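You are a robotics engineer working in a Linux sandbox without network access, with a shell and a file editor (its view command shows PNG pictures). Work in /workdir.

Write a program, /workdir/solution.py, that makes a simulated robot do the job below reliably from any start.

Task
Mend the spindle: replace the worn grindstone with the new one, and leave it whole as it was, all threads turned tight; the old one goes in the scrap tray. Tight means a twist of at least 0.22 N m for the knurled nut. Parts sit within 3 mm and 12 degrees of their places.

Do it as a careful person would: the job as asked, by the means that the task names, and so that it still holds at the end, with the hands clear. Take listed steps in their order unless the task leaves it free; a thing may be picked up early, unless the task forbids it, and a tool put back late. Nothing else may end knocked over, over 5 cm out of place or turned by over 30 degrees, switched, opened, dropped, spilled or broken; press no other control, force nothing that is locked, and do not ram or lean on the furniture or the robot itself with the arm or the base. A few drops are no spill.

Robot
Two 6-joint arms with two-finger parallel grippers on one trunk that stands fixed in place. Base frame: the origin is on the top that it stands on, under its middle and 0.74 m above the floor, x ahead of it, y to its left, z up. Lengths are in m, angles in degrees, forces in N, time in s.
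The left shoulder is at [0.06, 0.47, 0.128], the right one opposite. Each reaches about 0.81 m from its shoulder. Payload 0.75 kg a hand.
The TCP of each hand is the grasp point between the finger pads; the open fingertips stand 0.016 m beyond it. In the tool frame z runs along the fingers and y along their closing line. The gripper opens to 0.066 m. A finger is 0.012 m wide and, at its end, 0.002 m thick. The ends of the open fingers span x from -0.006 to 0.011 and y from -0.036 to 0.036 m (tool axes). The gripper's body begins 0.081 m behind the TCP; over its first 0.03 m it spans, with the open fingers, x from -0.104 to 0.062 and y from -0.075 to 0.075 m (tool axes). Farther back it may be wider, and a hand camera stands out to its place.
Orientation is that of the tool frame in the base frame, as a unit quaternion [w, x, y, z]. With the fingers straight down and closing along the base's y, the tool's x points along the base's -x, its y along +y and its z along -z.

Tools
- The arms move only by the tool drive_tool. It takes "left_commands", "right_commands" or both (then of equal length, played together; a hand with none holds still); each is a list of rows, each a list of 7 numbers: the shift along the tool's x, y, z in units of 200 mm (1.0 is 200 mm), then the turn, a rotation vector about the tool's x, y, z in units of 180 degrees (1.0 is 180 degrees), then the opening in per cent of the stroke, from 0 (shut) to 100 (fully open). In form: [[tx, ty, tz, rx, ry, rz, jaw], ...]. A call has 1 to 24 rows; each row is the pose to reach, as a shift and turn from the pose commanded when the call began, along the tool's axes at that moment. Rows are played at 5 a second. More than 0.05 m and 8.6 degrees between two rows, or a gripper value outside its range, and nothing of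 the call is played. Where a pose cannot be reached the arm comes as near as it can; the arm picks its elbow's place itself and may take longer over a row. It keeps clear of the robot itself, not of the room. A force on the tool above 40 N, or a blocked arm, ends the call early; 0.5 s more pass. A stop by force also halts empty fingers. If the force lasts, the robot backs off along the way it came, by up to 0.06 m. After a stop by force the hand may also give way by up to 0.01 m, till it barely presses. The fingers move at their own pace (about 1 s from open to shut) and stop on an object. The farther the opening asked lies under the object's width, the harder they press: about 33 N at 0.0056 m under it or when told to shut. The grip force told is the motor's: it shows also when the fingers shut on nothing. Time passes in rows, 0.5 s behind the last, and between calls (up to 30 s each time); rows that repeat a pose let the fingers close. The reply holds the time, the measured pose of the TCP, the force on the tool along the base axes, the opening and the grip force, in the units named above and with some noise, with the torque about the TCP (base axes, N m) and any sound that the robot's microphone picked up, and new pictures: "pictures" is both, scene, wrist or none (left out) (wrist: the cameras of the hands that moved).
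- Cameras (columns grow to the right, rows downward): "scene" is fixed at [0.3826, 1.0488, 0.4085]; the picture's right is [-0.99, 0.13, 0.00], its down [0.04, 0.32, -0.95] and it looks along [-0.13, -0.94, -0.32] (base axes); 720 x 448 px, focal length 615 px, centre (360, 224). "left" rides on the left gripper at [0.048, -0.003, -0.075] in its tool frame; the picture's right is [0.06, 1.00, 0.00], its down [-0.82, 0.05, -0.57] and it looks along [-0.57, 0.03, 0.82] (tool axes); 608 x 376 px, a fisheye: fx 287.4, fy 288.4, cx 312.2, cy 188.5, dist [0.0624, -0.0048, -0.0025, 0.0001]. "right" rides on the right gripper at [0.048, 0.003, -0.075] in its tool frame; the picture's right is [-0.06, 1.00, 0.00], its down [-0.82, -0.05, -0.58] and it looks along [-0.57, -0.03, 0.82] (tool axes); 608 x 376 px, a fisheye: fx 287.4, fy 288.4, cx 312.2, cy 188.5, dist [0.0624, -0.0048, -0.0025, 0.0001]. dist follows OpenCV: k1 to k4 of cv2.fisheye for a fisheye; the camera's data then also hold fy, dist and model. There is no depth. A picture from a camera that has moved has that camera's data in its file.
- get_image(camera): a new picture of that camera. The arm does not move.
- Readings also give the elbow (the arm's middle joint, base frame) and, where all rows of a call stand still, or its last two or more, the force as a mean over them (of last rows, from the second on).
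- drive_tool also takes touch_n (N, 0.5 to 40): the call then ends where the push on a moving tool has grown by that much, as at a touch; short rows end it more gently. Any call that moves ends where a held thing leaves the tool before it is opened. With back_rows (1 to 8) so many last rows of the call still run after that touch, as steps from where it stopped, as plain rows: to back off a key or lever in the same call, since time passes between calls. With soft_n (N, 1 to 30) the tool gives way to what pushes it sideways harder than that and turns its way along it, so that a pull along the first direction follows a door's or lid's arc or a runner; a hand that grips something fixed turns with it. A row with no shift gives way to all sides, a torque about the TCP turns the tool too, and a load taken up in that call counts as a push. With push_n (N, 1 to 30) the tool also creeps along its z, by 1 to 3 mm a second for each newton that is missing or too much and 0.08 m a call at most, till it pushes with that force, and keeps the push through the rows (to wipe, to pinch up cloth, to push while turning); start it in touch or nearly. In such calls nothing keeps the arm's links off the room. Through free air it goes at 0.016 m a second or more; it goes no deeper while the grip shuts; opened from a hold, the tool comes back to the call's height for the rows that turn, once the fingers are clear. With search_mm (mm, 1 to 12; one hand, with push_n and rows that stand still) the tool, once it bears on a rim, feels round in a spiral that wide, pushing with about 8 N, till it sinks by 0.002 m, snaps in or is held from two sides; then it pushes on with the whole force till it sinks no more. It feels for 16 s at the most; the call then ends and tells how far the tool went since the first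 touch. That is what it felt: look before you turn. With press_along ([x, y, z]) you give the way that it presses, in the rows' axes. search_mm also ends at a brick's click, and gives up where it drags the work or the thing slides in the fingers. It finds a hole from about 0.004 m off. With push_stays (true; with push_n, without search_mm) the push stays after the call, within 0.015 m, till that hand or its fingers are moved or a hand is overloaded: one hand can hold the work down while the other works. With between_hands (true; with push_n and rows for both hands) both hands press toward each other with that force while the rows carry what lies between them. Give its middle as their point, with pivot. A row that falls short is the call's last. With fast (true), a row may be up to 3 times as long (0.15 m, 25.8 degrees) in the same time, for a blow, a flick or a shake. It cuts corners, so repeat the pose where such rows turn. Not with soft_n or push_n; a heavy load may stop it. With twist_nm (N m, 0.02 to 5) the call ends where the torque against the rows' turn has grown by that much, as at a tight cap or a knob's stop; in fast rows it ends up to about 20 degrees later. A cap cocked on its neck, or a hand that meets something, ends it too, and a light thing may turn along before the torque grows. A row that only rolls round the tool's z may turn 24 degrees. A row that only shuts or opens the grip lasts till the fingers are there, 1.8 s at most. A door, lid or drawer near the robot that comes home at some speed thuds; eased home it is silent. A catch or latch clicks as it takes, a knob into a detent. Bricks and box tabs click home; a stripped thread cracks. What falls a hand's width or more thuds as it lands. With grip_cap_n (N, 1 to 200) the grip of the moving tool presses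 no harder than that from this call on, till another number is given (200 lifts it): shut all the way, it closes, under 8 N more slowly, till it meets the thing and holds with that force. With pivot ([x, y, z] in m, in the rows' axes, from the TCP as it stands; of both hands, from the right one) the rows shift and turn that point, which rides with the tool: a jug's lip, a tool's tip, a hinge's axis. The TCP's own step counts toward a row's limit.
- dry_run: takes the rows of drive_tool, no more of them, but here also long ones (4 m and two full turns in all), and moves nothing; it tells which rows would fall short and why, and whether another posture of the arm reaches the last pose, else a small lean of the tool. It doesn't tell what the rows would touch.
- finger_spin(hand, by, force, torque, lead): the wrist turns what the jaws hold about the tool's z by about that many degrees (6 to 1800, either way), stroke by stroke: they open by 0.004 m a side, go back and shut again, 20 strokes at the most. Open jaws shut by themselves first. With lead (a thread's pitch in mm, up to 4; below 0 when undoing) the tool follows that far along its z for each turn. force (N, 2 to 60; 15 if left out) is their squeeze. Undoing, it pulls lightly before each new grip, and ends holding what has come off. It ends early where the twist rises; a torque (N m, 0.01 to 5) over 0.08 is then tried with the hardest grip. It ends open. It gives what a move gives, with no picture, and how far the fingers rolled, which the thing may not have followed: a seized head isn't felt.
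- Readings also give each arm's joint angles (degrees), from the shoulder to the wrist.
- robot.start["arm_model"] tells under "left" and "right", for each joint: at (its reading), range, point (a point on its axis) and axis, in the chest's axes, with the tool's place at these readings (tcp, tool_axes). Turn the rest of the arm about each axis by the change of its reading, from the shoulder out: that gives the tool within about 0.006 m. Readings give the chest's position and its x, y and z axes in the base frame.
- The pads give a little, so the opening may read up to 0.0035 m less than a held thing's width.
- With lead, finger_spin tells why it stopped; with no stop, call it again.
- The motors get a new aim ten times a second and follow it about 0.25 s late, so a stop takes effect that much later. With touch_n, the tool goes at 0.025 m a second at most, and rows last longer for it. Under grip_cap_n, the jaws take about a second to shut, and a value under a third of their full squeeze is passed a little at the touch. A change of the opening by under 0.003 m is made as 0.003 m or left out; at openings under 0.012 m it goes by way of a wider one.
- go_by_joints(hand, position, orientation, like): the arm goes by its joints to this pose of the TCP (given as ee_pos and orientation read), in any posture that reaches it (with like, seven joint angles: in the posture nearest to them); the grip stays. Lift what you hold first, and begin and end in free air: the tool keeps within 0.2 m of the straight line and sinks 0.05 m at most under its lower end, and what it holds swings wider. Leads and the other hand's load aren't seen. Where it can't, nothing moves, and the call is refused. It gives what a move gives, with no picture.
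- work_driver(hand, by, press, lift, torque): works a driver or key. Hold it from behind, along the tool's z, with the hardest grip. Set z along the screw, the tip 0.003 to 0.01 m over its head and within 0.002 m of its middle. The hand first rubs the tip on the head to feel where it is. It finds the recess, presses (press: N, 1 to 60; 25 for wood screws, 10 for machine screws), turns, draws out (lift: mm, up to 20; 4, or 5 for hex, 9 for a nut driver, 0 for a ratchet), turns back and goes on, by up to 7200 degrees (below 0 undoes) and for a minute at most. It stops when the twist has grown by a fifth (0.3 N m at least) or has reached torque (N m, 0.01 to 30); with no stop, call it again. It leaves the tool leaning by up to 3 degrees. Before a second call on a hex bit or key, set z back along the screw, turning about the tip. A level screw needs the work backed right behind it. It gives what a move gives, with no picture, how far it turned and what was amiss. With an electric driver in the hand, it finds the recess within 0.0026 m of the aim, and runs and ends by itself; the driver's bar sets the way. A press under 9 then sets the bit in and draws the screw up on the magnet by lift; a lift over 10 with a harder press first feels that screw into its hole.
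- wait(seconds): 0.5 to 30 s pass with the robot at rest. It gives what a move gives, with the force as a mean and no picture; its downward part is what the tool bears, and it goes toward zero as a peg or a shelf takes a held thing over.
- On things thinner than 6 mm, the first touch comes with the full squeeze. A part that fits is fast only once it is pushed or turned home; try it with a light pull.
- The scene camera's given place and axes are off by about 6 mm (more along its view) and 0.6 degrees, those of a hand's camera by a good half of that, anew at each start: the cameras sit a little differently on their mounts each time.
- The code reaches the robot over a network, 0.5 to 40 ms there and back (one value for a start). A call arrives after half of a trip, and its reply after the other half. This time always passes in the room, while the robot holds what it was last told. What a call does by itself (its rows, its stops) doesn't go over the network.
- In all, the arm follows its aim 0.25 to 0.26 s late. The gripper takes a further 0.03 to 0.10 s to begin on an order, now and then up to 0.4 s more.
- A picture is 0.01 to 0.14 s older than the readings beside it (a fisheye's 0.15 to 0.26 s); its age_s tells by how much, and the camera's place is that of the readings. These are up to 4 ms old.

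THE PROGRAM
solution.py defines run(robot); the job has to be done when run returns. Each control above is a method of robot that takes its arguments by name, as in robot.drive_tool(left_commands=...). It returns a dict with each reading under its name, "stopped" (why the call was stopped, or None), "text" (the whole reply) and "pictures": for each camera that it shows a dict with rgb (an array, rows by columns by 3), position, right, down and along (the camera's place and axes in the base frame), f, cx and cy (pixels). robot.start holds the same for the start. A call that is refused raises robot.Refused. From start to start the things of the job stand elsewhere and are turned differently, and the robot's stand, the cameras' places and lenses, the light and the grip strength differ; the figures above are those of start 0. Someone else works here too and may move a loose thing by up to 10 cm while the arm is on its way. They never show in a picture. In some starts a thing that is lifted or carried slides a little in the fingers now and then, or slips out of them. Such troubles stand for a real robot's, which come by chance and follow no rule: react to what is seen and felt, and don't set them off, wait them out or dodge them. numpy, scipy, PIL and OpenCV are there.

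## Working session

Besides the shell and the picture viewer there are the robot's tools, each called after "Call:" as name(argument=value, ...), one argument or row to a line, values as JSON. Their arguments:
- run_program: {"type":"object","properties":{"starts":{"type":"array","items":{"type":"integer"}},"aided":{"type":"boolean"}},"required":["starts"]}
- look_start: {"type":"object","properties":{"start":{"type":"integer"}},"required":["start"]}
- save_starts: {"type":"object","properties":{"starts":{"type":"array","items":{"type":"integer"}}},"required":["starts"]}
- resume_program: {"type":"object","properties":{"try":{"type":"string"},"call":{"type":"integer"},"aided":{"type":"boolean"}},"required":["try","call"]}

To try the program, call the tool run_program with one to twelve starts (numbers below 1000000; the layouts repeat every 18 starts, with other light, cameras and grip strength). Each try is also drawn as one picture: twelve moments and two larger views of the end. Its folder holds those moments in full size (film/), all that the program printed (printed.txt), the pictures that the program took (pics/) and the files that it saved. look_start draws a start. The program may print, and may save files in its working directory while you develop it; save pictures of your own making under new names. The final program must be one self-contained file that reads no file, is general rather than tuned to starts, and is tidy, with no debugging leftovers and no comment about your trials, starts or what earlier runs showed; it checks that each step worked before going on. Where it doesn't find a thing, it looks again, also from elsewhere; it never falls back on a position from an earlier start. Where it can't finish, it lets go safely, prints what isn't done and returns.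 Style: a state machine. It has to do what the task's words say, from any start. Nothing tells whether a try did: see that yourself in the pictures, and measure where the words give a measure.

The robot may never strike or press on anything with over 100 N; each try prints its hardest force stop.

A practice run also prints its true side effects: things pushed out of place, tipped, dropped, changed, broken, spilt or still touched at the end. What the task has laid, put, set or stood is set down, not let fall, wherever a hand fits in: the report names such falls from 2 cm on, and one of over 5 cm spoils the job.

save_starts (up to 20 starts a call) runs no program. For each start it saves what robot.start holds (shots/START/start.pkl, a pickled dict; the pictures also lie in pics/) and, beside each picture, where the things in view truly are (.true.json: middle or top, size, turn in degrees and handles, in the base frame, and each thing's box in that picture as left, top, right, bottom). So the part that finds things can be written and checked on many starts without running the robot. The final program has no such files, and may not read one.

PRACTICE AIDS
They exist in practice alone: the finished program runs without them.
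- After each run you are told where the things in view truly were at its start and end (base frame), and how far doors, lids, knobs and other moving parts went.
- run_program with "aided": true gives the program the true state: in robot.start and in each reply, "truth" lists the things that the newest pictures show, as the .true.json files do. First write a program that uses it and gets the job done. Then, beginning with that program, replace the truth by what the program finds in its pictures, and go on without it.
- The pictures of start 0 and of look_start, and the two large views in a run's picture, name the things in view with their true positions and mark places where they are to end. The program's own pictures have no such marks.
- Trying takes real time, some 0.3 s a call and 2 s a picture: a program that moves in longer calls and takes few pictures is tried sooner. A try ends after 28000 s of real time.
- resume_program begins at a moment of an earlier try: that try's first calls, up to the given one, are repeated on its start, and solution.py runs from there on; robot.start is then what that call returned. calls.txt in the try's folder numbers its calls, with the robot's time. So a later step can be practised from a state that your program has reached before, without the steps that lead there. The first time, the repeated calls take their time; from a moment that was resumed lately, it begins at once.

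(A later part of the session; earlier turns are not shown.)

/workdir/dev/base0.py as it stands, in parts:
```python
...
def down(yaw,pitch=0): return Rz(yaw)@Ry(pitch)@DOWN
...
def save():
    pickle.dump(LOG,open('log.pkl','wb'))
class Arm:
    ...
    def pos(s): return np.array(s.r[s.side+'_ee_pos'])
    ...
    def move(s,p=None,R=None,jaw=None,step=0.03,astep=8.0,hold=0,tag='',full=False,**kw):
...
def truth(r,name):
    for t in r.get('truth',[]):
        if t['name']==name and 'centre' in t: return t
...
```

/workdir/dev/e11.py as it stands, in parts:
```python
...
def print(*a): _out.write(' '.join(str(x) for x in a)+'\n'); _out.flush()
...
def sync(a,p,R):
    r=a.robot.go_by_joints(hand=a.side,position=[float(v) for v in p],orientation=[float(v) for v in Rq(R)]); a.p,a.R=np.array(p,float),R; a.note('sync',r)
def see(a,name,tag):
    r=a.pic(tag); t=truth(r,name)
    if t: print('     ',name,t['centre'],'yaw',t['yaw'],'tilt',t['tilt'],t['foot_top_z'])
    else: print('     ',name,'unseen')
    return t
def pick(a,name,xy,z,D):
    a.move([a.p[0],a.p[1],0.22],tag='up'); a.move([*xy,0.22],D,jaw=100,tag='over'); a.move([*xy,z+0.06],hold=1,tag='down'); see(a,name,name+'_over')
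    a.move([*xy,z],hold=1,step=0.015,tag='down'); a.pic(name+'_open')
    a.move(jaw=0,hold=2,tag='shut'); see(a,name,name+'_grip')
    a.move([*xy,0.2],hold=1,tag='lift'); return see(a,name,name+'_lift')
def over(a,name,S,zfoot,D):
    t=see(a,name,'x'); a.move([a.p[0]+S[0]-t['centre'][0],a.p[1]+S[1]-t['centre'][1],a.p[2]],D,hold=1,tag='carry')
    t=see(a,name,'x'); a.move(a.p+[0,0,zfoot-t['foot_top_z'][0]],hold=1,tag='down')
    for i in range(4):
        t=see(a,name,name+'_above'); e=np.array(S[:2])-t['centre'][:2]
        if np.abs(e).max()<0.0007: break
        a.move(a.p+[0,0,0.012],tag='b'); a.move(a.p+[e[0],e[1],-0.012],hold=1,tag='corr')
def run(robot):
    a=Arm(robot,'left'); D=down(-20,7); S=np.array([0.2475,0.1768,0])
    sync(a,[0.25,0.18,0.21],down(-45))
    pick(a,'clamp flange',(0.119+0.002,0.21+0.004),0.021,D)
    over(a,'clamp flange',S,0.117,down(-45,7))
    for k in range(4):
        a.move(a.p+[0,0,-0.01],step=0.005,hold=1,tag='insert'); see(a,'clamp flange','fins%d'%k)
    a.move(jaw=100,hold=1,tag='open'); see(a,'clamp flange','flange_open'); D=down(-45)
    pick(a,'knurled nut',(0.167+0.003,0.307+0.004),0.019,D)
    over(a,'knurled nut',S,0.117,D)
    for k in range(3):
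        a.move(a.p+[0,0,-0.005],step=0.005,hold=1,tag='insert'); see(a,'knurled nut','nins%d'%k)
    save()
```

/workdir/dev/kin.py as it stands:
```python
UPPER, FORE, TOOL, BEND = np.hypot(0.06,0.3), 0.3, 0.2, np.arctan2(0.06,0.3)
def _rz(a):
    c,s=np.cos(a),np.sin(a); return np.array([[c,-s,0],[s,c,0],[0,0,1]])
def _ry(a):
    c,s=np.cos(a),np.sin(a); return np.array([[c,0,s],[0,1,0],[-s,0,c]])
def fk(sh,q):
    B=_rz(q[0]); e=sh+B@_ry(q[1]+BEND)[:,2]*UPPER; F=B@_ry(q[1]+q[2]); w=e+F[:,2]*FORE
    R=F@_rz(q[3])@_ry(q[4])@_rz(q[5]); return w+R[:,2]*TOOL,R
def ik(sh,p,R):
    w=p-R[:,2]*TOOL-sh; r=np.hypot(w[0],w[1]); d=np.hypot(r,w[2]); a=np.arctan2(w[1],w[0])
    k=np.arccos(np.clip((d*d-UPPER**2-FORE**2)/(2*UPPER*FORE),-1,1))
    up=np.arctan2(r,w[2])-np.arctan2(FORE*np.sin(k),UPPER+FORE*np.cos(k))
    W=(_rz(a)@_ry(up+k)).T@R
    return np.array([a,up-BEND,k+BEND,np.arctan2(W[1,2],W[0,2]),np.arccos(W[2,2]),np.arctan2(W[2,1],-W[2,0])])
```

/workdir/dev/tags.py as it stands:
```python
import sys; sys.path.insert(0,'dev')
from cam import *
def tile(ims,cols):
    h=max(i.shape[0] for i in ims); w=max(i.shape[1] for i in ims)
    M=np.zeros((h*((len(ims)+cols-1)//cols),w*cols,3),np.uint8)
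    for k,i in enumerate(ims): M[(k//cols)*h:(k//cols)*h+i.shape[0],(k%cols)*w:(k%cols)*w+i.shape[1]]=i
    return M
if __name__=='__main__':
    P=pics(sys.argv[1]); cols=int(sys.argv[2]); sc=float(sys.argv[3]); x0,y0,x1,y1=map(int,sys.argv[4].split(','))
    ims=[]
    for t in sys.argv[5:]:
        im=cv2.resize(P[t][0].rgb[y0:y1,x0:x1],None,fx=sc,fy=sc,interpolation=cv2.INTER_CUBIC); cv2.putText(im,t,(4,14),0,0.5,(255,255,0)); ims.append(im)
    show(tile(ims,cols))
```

```bash
cd /workdir; cut -c1-175 runs/012_start0/out.txt | sed 's/stop=None//' | grep -v '^b \|^up\|^over' | head -100; tail -2 runs/012_start0/calls.txt
```

```text
sync       t=653.2 p=[0.2505 0.1797 0.2032] err=[ 0.5 -0.3 -6.8] rerr=[ 1.   0.8 -0.1] F=[3.6, -4.9, 1.9] T=[0.11, 0.12, -0.01] w=0.066 g=0.1 
down       t=657.1 p=[0.1204 0.213  0.0807] err=[-0.6 -1.  -0.3] rerr=[ 0.3  0.1 -0.1] F=[0.5, -0.8, 3.7] T=[0.19, 0.0, 0.01] w=0.066 g=0.0 
      clamp flange [0.119, 0.21, 0.007] yaw -137.0 tilt 0 [0.0, 0.014]
down       t=658.6 p=[0.1218 0.2133 0.0202] err=[ 0.8 -0.7 -0.8] rerr=[ 0.3  0.1 -0.1] F=[0.3, -1.4, 2.2] T=[0.23, 0.0, -0.08] w=0.066 g=0.1 
shut       t=660.1 p=[0.1212 0.2138 0.0197] err=[ 0.2 -0.2 -1.3] rerr=[0.3 0.1 0. ] F=[0.2, -1.2, 6.3] T=[0.16, -0.07, 0.03] w=0.0387 g=33.0 
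      clamp flange [0.119, 0.21, 0.007] yaw -137.0 tilt 0 [0.0, 0.014]
lift       t=662.0 p=[0.1215 0.2147 0.1938] err=[ 0.5  0.7 -6.2] rerr=[ 1.4  0.8 -0.4] F=[0.2, -1.2, -4.4] T=[-0.23, -0.03, 0.04] w=0.0387 g=32.4 
      clamp flange [0.118, 0.21, 0.181] yaw -138.0 tilt 2 [0.173, 0.189]
      clamp flange [0.118, 0.21, 0.181] yaw -138.0 tilt 2 [0.173, 0.189]
carry      t=663.8 p=[0.2472 0.1855 0.1944] err=[-3.3  4.7 -5.6] rerr=[0.7 0.6 0.2] F=[-2.7, 3.9, -2.8] T=[-0.11, 0.0, 0.01] w=0.0387 g=32.2 
      clamp flange [0.246, 0.181, 0.182] yaw -162.0 tilt 1 [0.174, 0.189]
down       t=665.5 p=[0.2491 0.1832 0.1406] err=[-1.4  2.4 -2.4] rerr=[ 0.1  0.1 -0. ] F=[-0.2, 0.1, 0.1] T=[-0.12, -0.06, 0.01] w=0.0 g=25.4 stop=stopped in row 3 (left hand)
      clamp flange [0.236, 0.425, 0.011] yaw 105.0 tilt 10 [-0.001, 0.022]
corr       t=668.7 p=[ 0.2592 -0.036   0.1453] err=[-2.8 31.4  2.3] rerr=[ 0.1 -0.4  0.6] F=[-2.0, 5.2, 0.0] T=[-0.38, -0.28, 0.12] w=0.0 g=25.1 
      clamp flange [0.236, 0.422, 0.007] yaw 85.0 tilt 0 [0.0, 0.014]
corr       t=670.1 p=[ 0.2587 -0.0355  0.1463] err=[-14.8 277.1   3.3] rerr=[ 0.2 -0.3  0.3] F=[0.2, 2.1, 0.8] T=[-0.17, -0.13, -0.01] w=0.0 g=24.8 
      clamp flange [0.236, 0.422, 0.007] yaw 85.0 tilt 0 [0.0, 0.014]
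corr       t=671.5 p=[ 0.2578 -0.0344  0.1491] err=[-27.2 523.4   6.1] rerr=[ 0.2 -0.3  0.2] F=[-0.5, 1.8, 0.3] T=[-0.15, -0.09, 0.05] w=0.0 g=25.0 
      clamp flange [0.236, 0.422, 0.007] yaw 85.0 tilt 0 [0.0, 0.014]
corr       t=673.0 p=[ 0.2576 -0.0336  0.149 ] err=[-38.9 769.4   6. ] rerr=[ 0.5 -0.3  0.2] F=[-0.5, 1.3, -0.4] T=[-0.19, -0.14, 0.04] w=0.0 g=25.0 
insert     t=674.3 p=[ 0.2557 -0.0348  0.1323] err=[-40.8 768.2  -0.7] rerr=[0.7 0.  0.1] F=[4.1, -12.5, 4.7] T=[-0.03, -0.21, -0.04] w=0.0 g=25.0 
      clamp flange [0.236, 0.422, 0.007] yaw 85.0 tilt 0 [0.0, 0.014]
insert     t=675.4 p=[ 0.2557 -0.0354  0.1264] err=[-40.8 767.6   3.4] rerr=[ 0.7 -0.1  0.1] F=[3.5, -11.6, 5.1] T=[-0.1, -0.3, 0.0] w=0.0 g=25.2 
      clamp flange [0.236, 0.422, 0.007] yaw 85.0 tilt 0 [0.0, 0.014]
insert     t=676.5 p=[ 0.2549 -0.0342  0.1145] err=[-41.6 768.8   1.5] rerr=[ 0.7 -0.1  0.1] F=[4.1, -11.6, 3.2] T=[0.05, -0.18, -0.02] w=0.0 g=25.5 
      clamp flange [0.236, 0.422, 0.007] yaw 85.0 tilt 0 [0.0, 0.014]
insert     t=677.6 p=[ 0.2553 -0.0346  0.105 ] err=[-41.2 768.4   2. ] rerr=[ 0.5 -0.1  0.1] F=[4.2, -13.5, 5.1] T=[-0.11, -0.43, 0.01] w=0.0 g=25.0 
      clamp flange [0.236, 0.422, 0.007] yaw 85.0 tilt 0 [0.0, 0.014]
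open       t=679.3 p=[ 0.255  -0.0346  0.1051] err=[-41.5 768.4   2.1] rerr=[ 0.6 -0.   0.1] F=[2.8, -10.2, 2.7] T=[-0.06, -0.23, 0.02] w=0.066 g=0.1 
      clamp flange [0.236, 0.422, 0.007] yaw 85.0 tilt 0 [0.0, 0.014]
down       t=687.8 p=[0.1695 0.7204 0.0903] err=[ -0.5 409.4  11.3] rerr=[ 0.5  1.  -0.2] F=[0.4, 1.0, 2.7] T=[-0.16, 0.11, 0.0] w=0.066 g=0.0 
      knurled nut [0.167, 0.307, 0.007] yaw 94.0 tilt 0 [0.0, 0.014]
down       t=688.5 p=[0.1691 0.7208 0.0889] err=[ -0.9 409.8  69.9] rerr=[ 0.4  1.1 -0. ] F=[0.4, 0.3, 3.5] T=[-0.2, 0.11, 0.01] w=0.066 g=0.1 
shut       t=690.5 p=[0.1688 0.72   0.0872] err=[ -1.2 409.   68.2] rerr=[ 0.4  1.2 -0. ] F=[1.5, 1.0, 3.7] T=[-0.2, 0.05, 0.06] w=0.0 g=25.3 
      knurled nut [0.167, 0.307, 0.007] yaw 94.0 tilt 0 [0.0, 0.014]
lift       t=692.6 p=[0.1715 0.7202 0.2637] err=[  1.5 409.2  63.7] rerr=[-0.4  1.7  0.1] F=[-1.0, -0.7, -3.7] T=[0.19, -0.08, 0.0] w=0.0 g=25.2 
      knurled nut [0.167, 0.307, 0.007] yaw 94.0 tilt 0 [0.0, 0.014]
      knurled nut [0.167, 0.307, 0.007] yaw 94.0 tilt 0 [0.0, 0.014]
carry      t=694.5 p=[0.2568 0.5935 0.2649] err=[  6.3 412.7  64.9] rerr=[ 0.7  1.6 -0. ] F=[4.7, 3.1, 2.5] T=[0.11, -0.14, 0.0] w=0.0 g=25.3 
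      knurled nut [0.167, 0.307, 0.007] yaw 94.0 tilt 0 [0.0, 0.014]
down       t=696.0 p=[0.2543 0.5891 0.3782] err=[  3.8 408.3  61.2] rerr=[0.3 1.6 0.1] F=[-3.7, -2.0, -6.1] T=[0.05, -0.16, 0.01] w=0.0 g=25.2 
      knurled nut [0.167, 0.307, 0.007] yaw 94.0 tilt 0 [0.0, 0.014]
corr       t=698.6 p=[0.3355 0.4603 0.3753] err=[  4.5 409.7  58.3] rerr=[0.9 2.4 0.1] F=[-4.7, 0.8, -4.8] T=[0.1, 0.22, 0.01] w=0.0 g=25.0 
      knurled nut [0.167, 0.307, 0.007] yaw 94.0 tilt 0 [0.0, 0.014]
corr       t=700.8 p=[0.4011 0.3566 0.3771] err=[-10.4 436.2  60.1] rerr=[ 0.9  1.8 -0.1] F=[-8.0, 3.4, -7.3] T=[-0.01, -0.21, 0.02] w=0.0 g=24.4 
      knurled nut [0.167, 0.307, 0.007] yaw 94.0 tilt 0 [0.0, 0.014]
corr       t=702.2 p=[0.4077 0.3429 0.3749] err=[-84.3 552.7  57.9] rerr=[ 0.8  1.4 -0. ] F=[-7.9, 3.2, -7.4] T=[0.08, 0.11, 0.05] w=0.0 g=25.4 
      knurled nut [0.167, 0.307, 0.007] yaw 94.0 tilt 0 [0.0, 0.014]
corr       t=703.7 p=[0.4122 0.3363 0.3732] err=[-160.3  676.3   56.2] rerr=[0.7 1.1 0.1] F=[-6.9, 3.2, -7.7] T=[0.0, -0.14, 0.02] w=0.0 g=25.0 
insert     t=704.8 p=[0.4159 0.3349 0.3635] err=[-156.6  674.9   51.5] rerr=[0.9 1.8 0.1] F=[9.9, -3.2, 8.6] T=[0.15, 0.18, 0.03] w=0.0 g=25.1 
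      knurled nut [0.167, 0.307, 0.007] yaw 94.0 tilt 0 [0.0, 0.014]
insert     t=705.9 p=[0.4158 0.3349 0.3576] err=[-156.7  674.9   50.6] rerr=[0.9 1.8 0.1] F=[10.0, -3.9, 7.9] T=[0.09, 0.17, 0.03] w=0.0 g=25.1 
      knurled nut [0.167, 0.307, 0.007] yaw 94.0 tilt 0 [0.0, 0.014]
insert     t=707.0 p=[0.4155 0.3352 0.3534] err=[-157.   675.2   51.4] rerr=[0.9 1.8 0.1] F=[8.1, -4.0, 8.2] T=[0.11, 0.15, 0.04] w=0.0 g=24.7 
      knurled nut [0.167, 0.307, 0.007] yaw 94.0 tilt 0 [0.0, 0.014]
270 707.0 s drive_tool
271 707.0 s get_image
```

```bash
cd /workdir; grep "stopped in row 3" runs/012_start0/out.txt; python3 - <<'EOF'
import pickle
L=pickle.load(open('runs/012_start0/log.pkl','rb'))
for tag,p,R,r in L:
    if r.get('stopped'): print(r['text'])
EOF
python3 dev/tags.py runs/012_start0 3 1.6 160,60,460,260 "clamp flange_open" "clamp flange_grip" "clamp flange_lift"
```

```text
down       t=665.5 p=[0.2491 0.1832 0.1406] err=[-1.4  2.4 -2.4] rerr=[ 0.1  0.1 -0. ] F=[-0.2, 0.1, 0.1] T=[-0.12, -0.06, 0.01] w=0.0 g=25.4 stop=stopped in row 3 (left hand): the held thing left the tool; the commanded pose is now the measured one
t: 665.5
left_ee_pos: [0.2491, 0.1832, 0.1406]
left_orientation: [-0.058, 0.382, 0.922, 0.024]
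left_wrist_force: [-0.2, 0.1, 0.1]
left_ft_torque: [-0.12, -0.06, 0.01]
left_width: 0.0
left_gripper_force: 25.4
left_joint angles: [55.8, 3.9, 0.0, 102.4, 1.4, 80.7, 10.5]
left_elbow: [0.1048, 0.4039, 0.4229]
right_ee_pos: [0.3009, -0.47, 0.325]
right_orientation: [-0.007, 0.001, 1.0, 0.0]
right_wrist_force: [-0.9, 0.0, 0.0]
right_ft_torque: [-0.03, 0.01, 0.0]
right_width: 0.066
right_gripper_force: 0.0
right_joint angles: [0.1, -19.0, 0.0, 90.8, 0.0, 109.0, 0.1]
right_elbow: [0.0189, -0.4699, 0.4311]
left joints allow a turn about the tool's z of: [180.0, -160.0]
chest position: [0.0, 0.0001, 0.1279]
chest axes: [[1.0, 0.0, 0.0], [0.0, 1.0, 0.0], [0.0, 0.0, 1.0]]
heard: thud
stopped in row 3 (left hand): the held thing left the tool; the commanded pose is now the measured one
```

View /workdir/view/m.png

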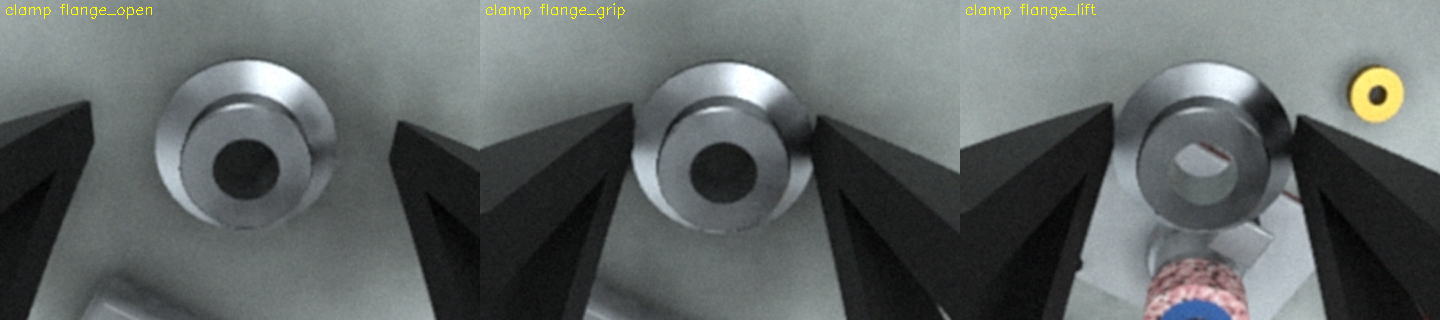

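```bash
cd /workdir; python3 - <<'EOF'
s=open('dev/e11.py').read()
s=s.replace("(0.119+0.002,0.21+0.004),0.021","(0.119+0.003,0.21+0.003),0.0245")
s=s.replace("    t=see(a,name,'x'); a.move([a.p[0]+S[0]","    if a.r[a.side+'_width']<0.01: save(); raise SystemExit\n    t=see(a,name,'x'); a.move([a.p[0]+S[0]")
s=s.replace("        if np.abs(e).max()<0.0007: break","        if np.abs(e).max()>0.02: save(); raise SystemExit\n        if np.abs(e).max()<0.0007: break")
open('dev/e11.py','w').write(s)
EOF
cat dev/base0.py dev/kin.py dev/e11.py > solution.py
```

```text
(no output)
```

Call:
resume_program(
  try="011_start0",
  call=201,
  aided=true,
)

```text
start 0: the program ran to its end; ended at 688 s after 47 calls; force stops 0; side effects: none; picture: runs/013_start0/film.png
truly, at the start (base frame, m): new grindstone middle [0.165, 0.057, 0.013], turned 56.0 degrees; clamp flange middle [0.247, 0.177, 0.093], turned -135.0 degrees; knurled nut middle [0.247, 0.177, 0.107], turned -135.0 degrees; wheel guard middle [0.248, 0.177, 0.08], turned -135.0 degrees; worn grindstone middle [0.247, 0.177, 0.074], turned -135.0 degrees; scrap tray top [0.453, 0.396, 0.004], turned -135.0 degrees; scrap tray middle [0.453, 0.396, 0.011], turned -135.0 degrees; leaflet middle [0.398, 0.029, 0.133], turned -136.0 degrees
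truly, at the end (base frame, m): new grindstone middle [0.248, 0.177, 0.074], turned 57.0 degrees; clamp flange middle [0.248, 0.177, 0.093], turned -162.0 degrees; knurled nut middle [0.235, 0.3, 0.007], turned 92.0 degrees; wheel guard middle [0.33, 0.318, 0.068], turned -121.0 degrees; worn grindstone middle [0.454, 0.388, 0.017], turned -90.0 degrees; scrap tray top [0.453, 0.396, 0.004], turned -135.0 degrees; scrap tray middle [0.453, 0.396, 0.011], turned -135.0 degrees; leaflet middle [0.398, 0.029, 0.133], turned -136.0 degrees
```

```bash
cd /workdir; cut -c1-150 runs/013_start0/out.txt | sed 's/stop=None//' | grep -v '^b \|^up\|^over\|^corr' | head -70; tail -2 runs/013_start0/calls.txt
```

```text
sync       t=653.2 p=[0.2505 0.1797 0.2032] err=[ 0.5 -0.3 -6.8] rerr=[ 1.   0.8 -0.1] F=[3.6, -4.9, 1.9] T=[0.11, 0.12, -0.01] w=0.066 g=0.1 stop=Non
down       t=657.1 p=[0.122  0.2116 0.0845] err=[ 0.  -1.4  0. ] rerr=[ 0.4 -0.1 -0.1] F=[0.4, -0.8, 3.7] T=[0.19, 0.0, 0.02] w=0.066 g=0.0 
      clamp flange [0.119, 0.21, 0.007] yaw -137.0 tilt 0 [0.0, 0.014]
down       t=658.6 p=[0.1227 0.2124 0.0236] err=[ 0.7 -0.6 -0.9] rerr=[ 0.3 -0.1 -0.1] F=[1.0, -2.1, 2.5] T=[0.18, 0.03, -0.08] w=0.066 g=0.1 stop=Non
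shut       t=660.3 p=[0.1223 0.2128 0.023 ] err=[ 0.3 -0.2 -1.5] rerr=[ 0.3 -0.1 -0.1] F=[-1.3, 1.4, 4.0] T=[-0.19, -0.09, 0.06] w=0.026 g=33.1 stop=N
      clamp flange [0.119, 0.209, 0.007] yaw -137.0 tilt 0 [0.0, 0.014]
lift       t=662.2 p=[0.1225 0.2139 0.1937] err=[ 0.5  0.9 -6.3] rerr=[ 1.5  0.8 -0.2] F=[0.2, -1.1, -4.4] T=[-0.23, -0.03, 0.04] w=0.026 g=32.6 stop=
      clamp flange [0.118, 0.21, 0.177] yaw -137.0 tilt 1 [0.17, 0.185]
      clamp flange [0.118, 0.21, 0.177] yaw -137.0 tilt 1 [0.17, 0.185]
carry      t=663.9 p=[0.2475 0.184  0.1944] err=[-4.   4.2 -5.6] rerr=[1.  0.8 0.1] F=[-1.9, 2.2, -1.6] T=[0.03, 0.09, 0.02] w=0.026 g=32.3 
      clamp flange [0.245, 0.18, 0.178] yaw -162.0 tilt 1 [0.171, 0.185]
down       t=665.0 p=[0.2492 0.1821 0.144 ] err=[-2.3  2.3 -2. ] rerr=[ 0.3  0.3 -0.1] F=[0.9, -1.6, 2.9] T=[0.17, 0.17, 0.02] w=0.026 g=33.3 stop=Non
      clamp flange [0.247, 0.179, 0.128] yaw -162.0 tilt 0 [0.121, 0.135]
      clamp flange [0.248, 0.176, 0.128] yaw -162.0 tilt 0 [0.121, 0.136]
      clamp flange [0.248, 0.176, 0.128] yaw -162.0 tilt 0 [0.121, 0.135]
      clamp flange [0.248, 0.176, 0.126] yaw -162.0 tilt 0 [0.119, 0.134]
insert     t=672.8 p=[0.2508 0.1795 0.1343] err=[ 0.3 -0.5 -1.7] rerr=[ 0.3  0.2 -0.1] F=[1.2, -1.4, 2.3] T=[0.13, 0.15, 0.04] w=0.026 g=32.8 stop=Non
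      clamp flange [0.248, 0.176, 0.118] yaw -162.0 tilt 0 [0.111, 0.125]
insert     t=674.1 p=[0.2501 0.1801 0.1251] err=[-0.4  0.1 -0.9] rerr=[ 0.3  0.2 -0.1] F=[-0.2, 0.1, 1.9] T=[0.16, 0.13, -0.01] w=0.026 g=33.0 stop=No
      clamp flange [0.248, 0.177, 0.109] yaw -162.0 tilt 0 [0.102, 0.116]
insert     t=675.2 p=[0.2505 0.1805 0.114 ] err=[ 0.   0.5 -2. ] rerr=[ 0.3  0.3 -0.2] F=[0.7, -0.7, 2.8] T=[0.21, 0.15, -0.03] w=0.026 g=33.1 stop=No
      clamp flange [0.248, 0.177, 0.098] yaw -162.0 tilt 0 [0.091, 0.105]
insert     t=676.4 p=[0.2504 0.1804 0.1091] err=[-0.1  0.4  3.1] rerr=[ 0.1  0.2 -0.4] F=[-0.7, 1.5, 16.4] T=[0.22, 0.16, -0.03] w=0.026 g=32.8 stop=N
      clamp flange [0.248, 0.177, 0.093] yaw -162.0 tilt 0 [0.086, 0.1]
open       t=677.9 p=[0.2513 0.1806 0.1043] err=[ 0.8  0.6 -1.7] rerr=[ 0.4  0.3 -0. ] F=[0.7, -2.3, 2.9] T=[0.15, 0.19, -0.02] w=0.066 g=0.1 stop=Non
      clamp flange [0.248, 0.177, 0.093] yaw -162.0 tilt 0 [0.086, 0.1]
down       t=682.6 p=[0.1672 0.312  0.0798] err=[-2.8  1.   0.8] rerr=[-0.1  0.1 -0. ] F=[-1.0, -1.6, 2.7] T=[0.14, 0.18, 0.07] w=0.066 g=0.2 stop=Non
      knurled nut [0.224, 0.3, 0.007] yaw 95.0 tilt 1 [0.0, 0.015]
down       t=684.1 p=[0.1685 0.3104 0.0202] err=[-1.5 -0.6  1.2] rerr=[-0.2  0.2 -0. ] F=[0.0, -1.1, 2.8] T=[0.16, 0.14, 0.05] w=0.066 g=0.1 
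shut       t=686.0 p=[0.1687 0.3111 0.0189] err=[-1.3  0.1 -0.1] rerr=[ 0.3  0.  -0.1] F=[1.6, -0.8, -0.4] T=[-0.03, 0.04, 0.01] w=0.0 g=24.3 stop=Non
      knurled nut [0.235, 0.3, 0.007] yaw 92.0 tilt 0 [0.0, 0.014]
lift       t=688.1 p=[0.1673 0.3144 0.1947] err=[-2.7  3.4 -5.3] rerr=[ 1.1  0.6 -0.2] F=[0.1, -0.3, -3.9] T=[-0.13, -0.15, 0.0] w=0.0 g=24.7 stop=Non
      knurled nut [0.235, 0.3, 0.007] yaw 92.0 tilt 0 [0.0, 0.014]
247 688.1 s drive_tool
248 688.1 s get_image
```

```bash
cd /workdir; python3 - <<'EOF'
s=open('dev/e11.py').read()
i=s.index("def run(robot)")
s=s[:i]+'''def run(robot):
    a=Arm(robot,'left'); D=down(-45); S=np.array([0.2475,0.1768,0])
    sync(a,[0.17,0.31,0.21],D)
    pick(a,'knurled nut',(0.235+0.003,0.3+0.003),0.0195,D)
    over(a,'knurled nut',S,0.117,D)
    for k in range(3):
        a.move(a.p+[0,0,-0.005],step=0.005,hold=1,tag='insert'); see(a,'knurled nut','nins%d'%k)
    save()
'''
open('dev/e12.py','w').write(s)
EOF
cat dev/base0.py dev/kin.py dev/e12.py > solution.py
```

```text
(no output)
```

Call:
resume_program(
  try="013_start0",
  call=247,
  aided=true,
)

```text
start 0: the program ran to its end; ended at 709 s after 31 calls; force stops 0; side effects: wh nut is still touched; picture: runs/014_start0/film.png
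truly, at the start (base frame, m): new grindstone middle [0.165, 0.057, 0.013], turned 56.0 degrees; clamp flange middle [0.247, 0.177, 0.093], turned -135.0 degrees; knurled nut middle [0.247, 0.177, 0.107], turned -135.0 degrees; wheel guard middle [0.248, 0.177, 0.08], turned -135.0 degrees; worn grindstone middle [0.247, 0.177, 0.074], turned -135.0 degrees; scrap tray top [0.453, 0.396, 0.004], turned -135.0 degrees; scrap tray middle [0.453, 0.396, 0.011], turned -135.0 degrees; leaflet middle [0.398, 0.029, 0.133], turned -136.0 degrees
truly, at the end (base frame, m): new grindstone middle [0.248, 0.177, 0.074], turned 57.0 degrees; clamp flange middle [0.248, 0.177, 0.093], turned -162.0 degrees; knurled nut middle [0.247, 0.177, 0.117], turned 93.0 degrees; wheel guard middle [0.33, 0.318, 0.068], turned -121.0 degrees; worn grindstone middle [0.454, 0.388, 0.017], turned -90.0 degrees; scrap tray top [0.453, 0.396, 0.004], turned -135.0 degrees; leaflet middle [0.398, 0.029, 0.133], turned -136.0 degrees; scrap tray middle [0.453, 0.396, 0.011], turned -135.0 degrees
```

```bash
cd /workdir; cut -c1-150 runs/014_start0/out.txt | sed 's/stop=None//' | grep -v '^b \|^up\|^over\|^corr' | head -70; tail -2 runs/014_start0/calls.txt
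```

```text
sync       t=688.9 p=[0.1685 0.3123 0.2045] err=[-1.5  2.3 -5.5] rerr=[ 0.6  0.4 -0.1] F=[-1.7, 2.5, -4.0] T=[-0.13, -0.18, -0.01] w=0.0 g=24.2 stop=N
down       t=692.4 p=[0.2364 0.3049 0.0788] err=[-1.6  1.9 -0.7] rerr=[ 0.2  0.3 -0. ] F=[0.3, -0.4, 2.6] T=[0.11, 0.18, 0.07] w=0.066 g=0.1 
      knurled nut [0.235, 0.3, 0.007] yaw 92.0 tilt 0 [0.0, 0.014]
down       t=693.9 p=[0.2362 0.3016 0.0221] err=[-1.8 -1.4  2.6] rerr=[0.2 0.3 0.1] F=[1.0, -0.7, 2.3] T=[0.14, 0.14, 0.02] w=0.066 g=0.1 
shut       t=695.6 p=[0.2353 0.3028 0.0205] err=[-2.7 -0.2  1. ] rerr=[0.3 0.2 0.2] F=[0.5, -0.8, 4.6] T=[-0.01, 0.16, 0.05] w=0.032 g=33.1 
      knurled nut [0.235, 0.299, 0.007] yaw 93.0 tilt 0 [0.0, 0.014]
lift       t=697.7 p=[0.234  0.3006 0.1926] err=[-4.  -2.4 -7.4] rerr=[1.2 1.  0.1] F=[0.5, -0.7, -4.4] T=[-0.18, -0.14, 0.02] w=0.032 g=32.6 stop=Non
      knurled nut [0.233, 0.296, 0.179] yaw 92.0 tilt 1 [0.171, 0.186]
      knurled nut [0.233, 0.296, 0.179] yaw 92.0 tilt 1 [0.171, 0.186]
carry      t=699.5 p=[0.2505 0.1845 0.1961] err=[-2.   0.7 -3.9] rerr=[0.9 0.5 0.1] F=[-3.0, 4.4, -3.6] T=[-0.17, -0.08, 0.0] w=0.032 g=32.3 
      knurled nut [0.249, 0.18, 0.182] yaw 92.0 tilt 1 [0.175, 0.19]
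down       t=700.6 p=[0.2524 0.1826 0.1435] err=[-0.1 -1.2  1.5] rerr=[0.4 0.2 0.1] F=[0.8, -1.6, 2.9] T=[0.19, 0.15, 0.02] w=0.032 g=33.3 
      knurled nut [0.251, 0.178, 0.13] yaw 92.0 tilt 0 [0.123, 0.137]
      knurled nut [0.248, 0.178, 0.127] yaw 92.0 tilt 0 [0.12, 0.134]
      knurled nut [0.247, 0.178, 0.126] yaw 92.0 tilt 0 [0.119, 0.134]
      knurled nut [0.248, 0.177, 0.127] yaw 92.0 tilt 0 [0.12, 0.134]
insert     t=706.5 p=[0.2481 0.1814 0.1351] err=[-0.9  1.2 -1.9] rerr=[0.6 0.1 0.1] F=[0.8, -1.3, 2.6] T=[0.16, 0.09, 0.02] w=0.032 g=33.0 
      knurled nut [0.247, 0.177, 0.122] yaw 92.0 tilt 0 [0.114, 0.129]
insert     t=707.6 p=[0.2489 0.1814 0.1309] err=[-0.1  1.2 -1.1] rerr=[0.6 0.1 0.2] F=[0.2, -0.9, 8.6] T=[0.19, 0.1, 0.04] w=0.032 g=32.6 
      knurled nut [0.247, 0.177, 0.117] yaw 93.0 tilt 0 [0.11, 0.124]
insert     t=708.7 p=[0.2489 0.1814 0.1308] err=[-0.1  1.2  3.8] rerr=[ 0.2 -0.1  0.2] F=[-1.6, 1.8, 17.0] T=[0.3, 0.16, 0.04] w=0.032 g=32.6 stop=Non
      knurled nut [0.247, 0.177, 0.117] yaw 93.0 tilt 0 [0.11, 0.124]
277 708.7 s drive_tool
278 708.7 s get_image
```

```bash
cd /workdir; python3 - <<'EOF'
s=open('dev/e11.py').read()
i=s.index("def run(robot)")
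s=s[:i]+'''def rows(a,R,tag,**kw):
    r=a.robot.drive_tool(left_commands=[[float(v) for v in w] for w in R],**kw); a.r=r
    print(tag,r['t'],a.pos(),'j6',r['left_joint angles'][6],'F',r['left_wrist_force'],'T',r['left_ft_torque'],r['left_width'],r['left_gripper_force'],r['stopped'],[l for l in r['text'].split('\\n') if l.startswith('heard')])
    return r
def run(robot):
    a=Arm(robot,'left')
    rows(a,[[0,0,-0.003/0.2,0,0,0,0]]*2,'ease')
    for k in range(22):
        n=8; st=15
        r=rows(a,[[0,0,0.00175*st*i/360/0.2,0,0,st*i/180,0] for i in range(1,n+1)],'turn%d'%k,twist_nm=0.3,pictures='wrist')
        t=truth(r,'knurled nut'); print('     ',t['centre'],t['yaw'],t['tilt'],t['foot_top_z'])
        if r['stopped']: break
        rows(a,[[0,0,0,0,0,0,65]]+[[0,0,0,0,0,-24*i/180,65] for i in range(1,6)]+[[0,0,0,0,0,-120/180,65],[0,0,0,0,0,-120/180,0]],'back')
    print(r['text'])
    a.r=robot.wait(seconds=1); print(a.r['left_ft_torque'])
'''
open('dev/e13.py','w').write(s)
EOF
cat dev/base0.py dev/kin.py dev/e13.py > solution.py
```

```text
(no output)
```

Call:
resume_program(
  try="014_start0",
  call=277,
  aided=true,
)

```text
start 0: the program ran to its end; ended at 801 s after 37 calls; force stops 0; side effects: wh nut is still touched; picture: runs/015_start0/film.png
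truly, at the start (base frame, m): new grindstone middle [0.165, 0.057, 0.013], turned 56.0 degrees; clamp flange middle [0.247, 0.177, 0.093], turned -135.0 degrees; knurled nut middle [0.247, 0.177, 0.107], turned -135.0 degrees; wheel guard middle [0.248, 0.177, 0.08], turned -135.0 degrees; worn grindstone middle [0.247, 0.177, 0.074], turned -135.0 degrees; scrap tray top [0.453, 0.396, 0.004], turned -135.0 degrees; scrap tray middle [0.453, 0.396, 0.011], turned -135.0 degrees; leaflet middle [0.398, 0.029, 0.133], turned -136.0 degrees
truly, at the end (base frame, m): new grindstone middle [0.248, 0.177, 0.074], turned 57.0 degrees; clamp flange middle [0.248, 0.177, 0.093], turned -162.0 degrees; knurled nut middle [0.247, 0.177, 0.107], turned 100.0 degrees; wheel guard middle [0.33, 0.318, 0.068], turned -121.0 degrees; worn grindstone middle [0.454, 0.388, 0.017], turned -90.0 degrees; scrap tray top [0.453, 0.396, 0.004], turned -135.0 degrees; leaflet middle [0.398, 0.029, 0.133], turned -136.0 degrees; scrap tray middle [0.453, 0.396, 0.011], turned -135.0 degrees
```

```bash
cd /workdir; cut -c1-260 runs/015_start0/out.txt | grep -v '^back\|^right\|^chest' | head -90; tail -2 runs/015_start0/calls.txt
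```

```text
ease 709.6 [0.2489 0.1813 0.131 ] j6 12.1 F [-1.7, 2.0, 11.9] T [0.17, 0.12, 0.02] 0.032 33.1 None []
turn0 711.7 [0.2504 0.1812 0.1298] j6 -107.3 F [-0.3, 0.3, 7.3] T [0.24, 0.22, 0.06] 0.0323 33.3 None []
      [0.247, 0.177, 0.117] -27.0 0 [0.11, 0.124]
turn1 716.7 [0.2506 0.1812 0.1263] j6 -107.5 F [1.0, -0.9, 0.5] T [0.06, 0.11, 0.04] 0.032 32.9 None []
      [0.247, 0.177, 0.116] -145.0 0 [0.109, 0.123]
turn2 722.4 [0.2505 0.1813 0.1254] j6 -107.5 F [5.1, -4.8, 0.4] T [0.39, 0.15, 0.01] 0.032 33.2 None []
      [0.247, 0.177, 0.116] 95.0 0 [0.109, 0.123]
turn3 727.6 [0.2505 0.1812 0.1244] j6 -107.5 F [5.3, -4.4, -0.4] T [0.38, 0.16, -0.02] 0.032 33.3 None []
      [0.247, 0.177, 0.115] -24.0 0 [0.108, 0.122]
turn4 732.6 [0.2506 0.1811 0.1236] j6 -107.7 F [3.6, -5.1, -0.2] T [0.39, 0.14, 0.03] 0.032 33.1 None []
      [0.247, 0.177, 0.115] -145.0 0 [0.107, 0.122]
turn5 737.6 [0.2504 0.1811 0.1224] j6 -107.6 F [2.2, -3.0, -0.2] T [0.33, 0.15, 0.04] 0.0323 32.6 None []
      [0.247, 0.177, 0.114] 96.0 0 [0.107, 0.121]
turn6 742.7 [0.251  0.1812 0.1219] j6 -107.6 F [3.9, -2.9, -0.2] T [0.41, 0.16, 0.05] 0.032 33.0 None []
      [0.247, 0.177, 0.113] -24.0 0 [0.106, 0.12]
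turn7 747.7 [0.2505 0.1813 0.1211] j6 -107.7 F [3.9, -4.1, 0.4] T [0.34, 0.13, 0.0] 0.0323 32.8 None []
      [0.247, 0.177, 0.113] -144.0 0 [0.106, 0.12]
turn8 752.8 [0.2501 0.181  0.1204] j6 -107.6 F [0.2, -0.1, 0.0] T [0.19, 0.07, 0.07] 0.0323 33.1 None []
      [0.247, 0.177, 0.112] 96.0 0 [0.105, 0.119]
turn9 757.8 [0.2497 0.1808 0.1198] j6 -107.7 F [3.0, -4.3, -0.3] T [0.28, 0.12, 0.01] 0.0323 33.0 None []
      [0.247, 0.177, 0.112] -24.0 0 [0.105, 0.119]
turn10 762.8 [0.2499 0.181  0.1191] j6 -107.4 F [2.7, -4.6, -0.1] T [0.35, 0.22, 0.04] 0.0323 33.3 None []
      [0.247, 0.177, 0.111] -144.0 0 [0.104, 0.118]
turn11 767.8 [0.2504 0.1812 0.1187] j6 -107.8 F [3.3, -4.6, 0.3] T [0.35, 0.13, 0.01] 0.0323 33.3 None []
      [0.247, 0.177, 0.11] 96.0 0 [0.103, 0.117]
turn12 773.3 [0.2508 0.1815 0.1179] j6 -107.5 F [3.3, -2.1, -0.4] T [0.39, 0.12, 0.04] 0.0323 33.1 None []
      [0.247, 0.177, 0.11] -23.0 0 [0.103, 0.117]
turn13 778.3 [0.2502 0.1811 0.1172] j6 -107.8 F [3.8, -6.2, -0.9] T [0.31, 0.12, 0.03] 0.0323 32.7 None []
      [0.247, 0.177, 0.109] -143.0 0 [0.102, 0.116]
turn14 783.4 [0.2507 0.1813 0.1167] j6 -107.6 F [2.9, -4.7, -0.5] T [0.24, 0.06, 0.02] 0.0323 33.0 None []
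      [0.247, 0.177, 0.109] 96.0 0 [0.102, 0.116]
turn15 788.9 [0.25   0.1811 0.1166] j6 -107.5 F [3.4, -5.3, 2.1] T [0.29, 0.21, 0.06] 0.0323 32.5 None []
      [0.247, 0.177, 0.108] -24.0 0 [0.101, 0.115]
turn16 793.9 [0.2507 0.1814 0.1149] j6 -107.5 F [4.3, -4.7, -0.6] T [0.34, 0.12, 0.02] 0.0323 33.5 None []
      [0.247, 0.177, 0.108] -144.0 0 [0.101, 0.115]
turn17 799.4 [0.2517 0.1816 0.1137] j6 -105.2 F [-1.3, 2.7, -0.6] T [-0.21, -0.08, -0.01] 0.0323 32.8 stopped in row 8 (left hand): the torque grew by the amount asked; the commanded pose is now the measured one []
      [0.247, 0.177, 0.107] 100.0 0 [0.1, 0.114]
t: 799.4
left_ee_pos: [0.2517, 0.1816, 0.1137]
left_orientation: [-0.003, 0.987, 0.159, 0.0]
left_wrist_force: [-1.3, 2.7, -0.6]
left_ft_torque: [-0.21, -0.08, -0.01]
left_width: 0.0323
left_gripper_force: 32.8
left_joint angles: [56.4, 1.8, 0.0, 110.2, -0.2, 68.2, -105.2]
left_elbow: [0.0979, 0.4121, 0.426]
left joints allow a turn about the tool's z of: [70.0, -280.0]
stopped in row 8 (left hand): the torque grew by the amount asked; the commanded pose is now the measured one
[-0.36, -0.18, 0.0]
313 799.4 s drive_tool
314 800.9 s wait
```

```bash
cd /workdir; python3 - <<'EOF'
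s=open('dev/e13.py').read()
i=s.index("def run(robot)")
s=s[:i]+'''def run(robot):
    a=Arm(robot,'left')
    for k in range(26):
        st=1.5 if k<8 else 4
        r=rows(a,[[0,0,0,0,0,st/180,0]]*3,'turn%d'%k,pictures='wrist' if k%2 else 'none')
        if k%2: t=truth(r,'knurled nut'); print('     ',t['centre'],t['yaw'],t['tilt'],t['foot_top_z'])
'''
open('dev/e14.py','w').write(s)
EOF
cat dev/base0.py dev/kin.py dev/e14.py > solution.py
```

```text
(no output)
```

Call:
resume_program(
  try="015_start0",
  call=314,
  aided=true,
)

```text
start 0: the program ran to its end; ended at 828 s after 26 calls; force stops 1, the hardest at 47 N; side effects: wh nut is still touched; picture: runs/016_start0/film.png
truly, at the start (base frame, m): new grindstone middle [0.165, 0.057, 0.013], turned 56.0 degrees; clamp flange middle [0.247, 0.177, 0.093], turned -135.0 degrees; knurled nut middle [0.247, 0.177, 0.107], turned -135.0 degrees; wheel guard middle [0.248, 0.177, 0.08], turned -135.0 degrees; worn grindstone middle [0.247, 0.177, 0.074], turned -135.0 degrees; scrap tray top [0.453, 0.396, 0.004], turned -135.0 degrees; scrap tray middle [0.453, 0.396, 0.011], turned -135.0 degrees; leaflet middle [0.398, 0.029, 0.133], turned -136.0 degrees
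truly, at the end (base frame, m): new grindstone middle [0.248, 0.177, 0.074], turned 56.0 degrees; clamp flange middle [0.248, 0.177, 0.093], turned -164.0 degrees; knurled nut middle [0.247, 0.177, 0.107], turned 95.0 degrees; wheel guard middle [0.33, 0.318, 0.068], turned -121.0 degrees; worn grindstone middle [0.454, 0.388, 0.017], turned -90.0 degrees; scrap tray top [0.453, 0.396, 0.004], turned -135.0 degrees; leaflet middle [0.398, 0.029, 0.133], turned -136.0 degrees; scrap tray middle [0.453, 0.396, 0.011], turned -135.0 degrees
```

```bash
cd /workdir; cut -c1-200 runs/016_start0/out.txt | grep -v '^back\|^right\|^chest' | head -90
```

```text
turn0 802.0 [0.2519 0.1817 0.1138] j6 -105.2 F [-2.0, 2.5, -0.4] T [-0.26, -0.12, 0.14] 0.0323 33.0 None []
turn1 803.1 [0.2519 0.1817 0.1138] j6 -105.5 F [-1.5, 1.5, -0.2] T [-0.26, -0.2, 0.31] 0.0323 32.8 None []
      [0.247, 0.177, 0.107] 99.0 0 [0.1, 0.114]
turn2 804.2 [0.2521 0.1817 0.1138] j6 -106.8 F [-0.3, -1.2, 0.1] T [0.02, -0.02, 0.38] 0.0323 33.0 None []
turn3 805.3 [0.2522 0.1818 0.1138] j6 -108.0 F [0.3, -2.1, 0.5] T [0.07, 0.04, 0.39] 0.0323 33.1 None []
      [0.247, 0.177, 0.107] 98.0 0 [0.1, 0.114]
turn4 806.4 [0.2524 0.1818 0.1138] j6 -109.3 F [-0.2, -0.5, 0.9] T [0.02, -0.04, 0.42] 0.0323 32.7 None []
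turn5 807.5 [0.2527 0.1818 0.1137] j6 -111.0 F [0.1, -0.7, 0.6] T [0.13, 0.01, 0.41] 0.0323 33.2 None []
      [0.247, 0.177, 0.107] 97.0 0 [0.1, 0.114]
turn6 808.6 [0.2531 0.1818 0.1137] j6 -112.8 F [0.0, -0.7, 0.2] T [0.12, 0.05, 0.39] 0.0323 32.7 None []
turn7 809.7 [0.2534 0.1819 0.1138] j6 -114.0 F [0.4, -2.6, -0.1] T [0.21, 0.09, 0.37] 0.0323 33.3 None []
      [0.247, 0.177, 0.107] 96.0 0 [0.1, 0.114]
turn8 810.8 [0.2552 0.1817 0.1136] j6 -119.5 F [3.0, -4.6, 0.0] T [0.2, 0.12, 0.25] 0.0315 32.9 None []
turn9 812.0 [0.2561 0.1811 0.1137] j6 -123.1 F [5.3, -6.1, -0.2] T [0.25, 0.14, 0.26] 0.031 33.0 None []
      [0.247, 0.177, 0.107] 96.0 0 [0.1, 0.114]
turn10 813.1 [0.257  0.181  0.1136] j6 -126.6 F [5.6, -6.9, 0.4] T [0.34, -0.02, 0.35] 0.031 32.9 None []
turn11 814.2 [0.2577 0.1805 0.1136] j6 -129.1 F [4.7, -5.7, -0.3] T [0.2, -0.06, 0.51] 0.0307 33.0 None []
      [0.247, 0.177, 0.107] 96.0 0 [0.1, 0.114]
turn12 815.4 [0.2587 0.1799 0.1135] j6 -133.3 F [6.9, -9.0, -2.8] T [0.01, -0.17, 0.48] 0.0305 32.4 None []
turn13 816.5 [0.2595 0.1793 0.1137] j6 -137.1 F [8.1, -11.0, -5.3] T [0.16, -0.16, 0.58] 0.03 33.0 None []
      [0.247, 0.177, 0.107] 95.0 0 [0.1, 0.114]
turn14 817.6 [0.2607 0.1775 0.1138] j6 -142.9 F [13.3, -16.1, -6.5] T [0.26, 0.0, 0.3] 0.0285 32.7 None []
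turn15 818.7 [0.2613 0.1765 0.1138] j6 -145.9 F [13.5, -16.3, -3.9] T [0.23, -0.01, 0.4] 0.0278 32.5 None []
      [0.247, 0.177, 0.107] 95.0 0 [0.1, 0.114]
turn16 819.8 [0.2619 0.1756 0.114 ] j6 -150.0 F [12.0, -15.2, -9.3] T [-0.06, -0.24, 0.42] 0.027 33.4 None []
turn17 820.9 [0.2627 0.174  0.114 ] j6 -154.8 F [15.2, -20.9, -8.6] T [0.06, -0.16, 0.32] 0.0257 32.9 None []
      [0.247, 0.177, 0.107] 95.0 0 [0.1, 0.114]
turn18 822.0 [0.2633 0.1719 0.1146] j6 -159.5 F [16.7, -23.0, -9.8] T [-0.09, -0.3, 0.2] 0.0232 32.6 None []
turn19 823.1 [0.2632 0.1708 0.1151] j6 -162.7 F [18.9, -27.8, -8.4] T [0.17, -0.25, 0.31] 0.0222 32.9 None []
      [0.247, 0.177, 0.107] 95.0 0 [0.1, 0.114]
turn20 824.2 [0.2632 0.1697 0.1153] j6 -165.9 F [17.5, -25.1, -11.1] T [-0.14, -0.33, 0.43] 0.0213 33.1 None []
turn21 825.2 [0.2639 0.1636 0.1199] j6 -171.8 F [1.3, -3.8, 0.2] T [0.04, 0.09, 0.01] 0.0 26.0 stopped in row 3 (left hand): the force on the tool passed its limit at 47 N (the readings are from after
      [0.247, 0.177, 0.107] 95.0 0 [0.1, 0.114]
turn22 826.3 [0.2654 0.165  0.1201] j6 -175.4 F [2.5, -4.2, 0.8] T [0.08, 0.07, 0.01] 0.0 26.2 None []
turn23 827.0 [0.2654 0.165  0.12  ] j6 -175.4 F [2.6, -1.8, 1.3] T [0.03, 0.02, 0.05] 0.0 25.7 None []
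      [0.247, 0.177, 0.107] 95.0 0 [0.1, 0.114]
turn24 827.8 [0.2654 0.165  0.12  ] j6 -175.5 F [2.4, -1.8, 0.7] T [0.0, 0.09, 0.06] 0.0 26.0 None []
turn25 828.5 [0.2654 0.165  0.1201] j6 -175.1 F [1.7, -1.2, 1.3] T [0.04, 0.0, -0.01] 0.0 25.7 None []
      [0.247, 0.177, 0.107] 95.0 0 [0.1, 0.114]
```

```bash
cd /workdir
python3 - <<'EOF'
s=open('dev/e13.py').read()
i=s.index("def run(robot)")
s=s[:i]+'''def run(robot):
    a=Arm(robot,'left'); S=np.array([0.2475,0.1768,0]); G='wheel guard'
    rows(a,[[0,0,0,0,0,-2/180,0],[0,0,0,0,0,-2/180,100],[0,0,-.2,0,0,-2/180,100],[0,0,-.4,0,0,-2/180,100]],'open')
    D=down(-31); sync(a,[0.25,0.18,0.22],D)
    a.move([0.333,0.321,0.22],hold=1); see(a,G,'gover'); a.move([0.333,0.321,0.137],hold=1); see(a,G,'gopen')
    a.move(jaw=0,hold=2,tag='shut'); see(a,G,'ggrip'); a.move([0.333,0.321,0.28],hold=1); t=see(a,G,'glift')
    D=down(-45)
    a.move([0.2505,0.180,0.28],D,hold=1); see(a,G,'gabove')
    for z in np.arange(0.26,0.135,-0.015):
        a.move([0.2505,0.180,z],hold=1,step=0.008,tag='ins'); see(a,G,'gins%d'%(z*1000))
    a.move(jaw=100,hold=1,tag='open'); see(a,G,'gopen2'); a.move([0.2505,0.18,0.22],hold=1); see(a,G,'gend')
    save()
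'''
open('dev/e15.py','w').write(s)
EOF
cat dev/base0.py dev/kin.py dev/e15.py > solution.py
```

```text
(no output)
```

Call:
resume_program(
  try="016_start0",
  call=322,
  aided=true,
)

```text
start 0: the program ran to its end; ended at 836 s after 34 calls; force stops 0; side effects: none; picture: runs/017_start0/film.png
truly, at the start (base frame, m): new grindstone middle [0.165, 0.057, 0.013], turned 56.0 degrees; clamp flange middle [0.247, 0.177, 0.093], turned -135.0 degrees; knurled nut middle [0.247, 0.177, 0.107], turned -135.0 degrees; wheel guard middle [0.248, 0.177, 0.08], turned -135.0 degrees; worn grindstone middle [0.247, 0.177, 0.074], turned -135.0 degrees; scrap tray top [0.453, 0.396, 0.004], turned -135.0 degrees; scrap tray middle [0.453, 0.396, 0.011], turned -135.0 degrees; leaflet middle [0.398, 0.029, 0.133], turned -136.0 degrees
truly, at the end (base frame, m): new grindstone middle [0.248, 0.177, 0.074], turned 56.0 degrees; clamp flange middle [0.248, 0.177, 0.093], turned -163.0 degrees; knurled nut middle [0.247, 0.177, 0.107], turned 96.0 degrees; wheel guard middle [0.248, 0.177, 0.081], turned -134.0 degrees; worn grindstone middle [0.454, 0.388, 0.017], turned -90.0 degrees; scrap tray top [0.453, 0.396, 0.004], turned -135.0 degrees; leaflet middle [0.398, 0.029, 0.133], turned -136.0 degrees; scrap tray middle [0.453, 0.396, 0.011], turned -135.0 degrees
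```

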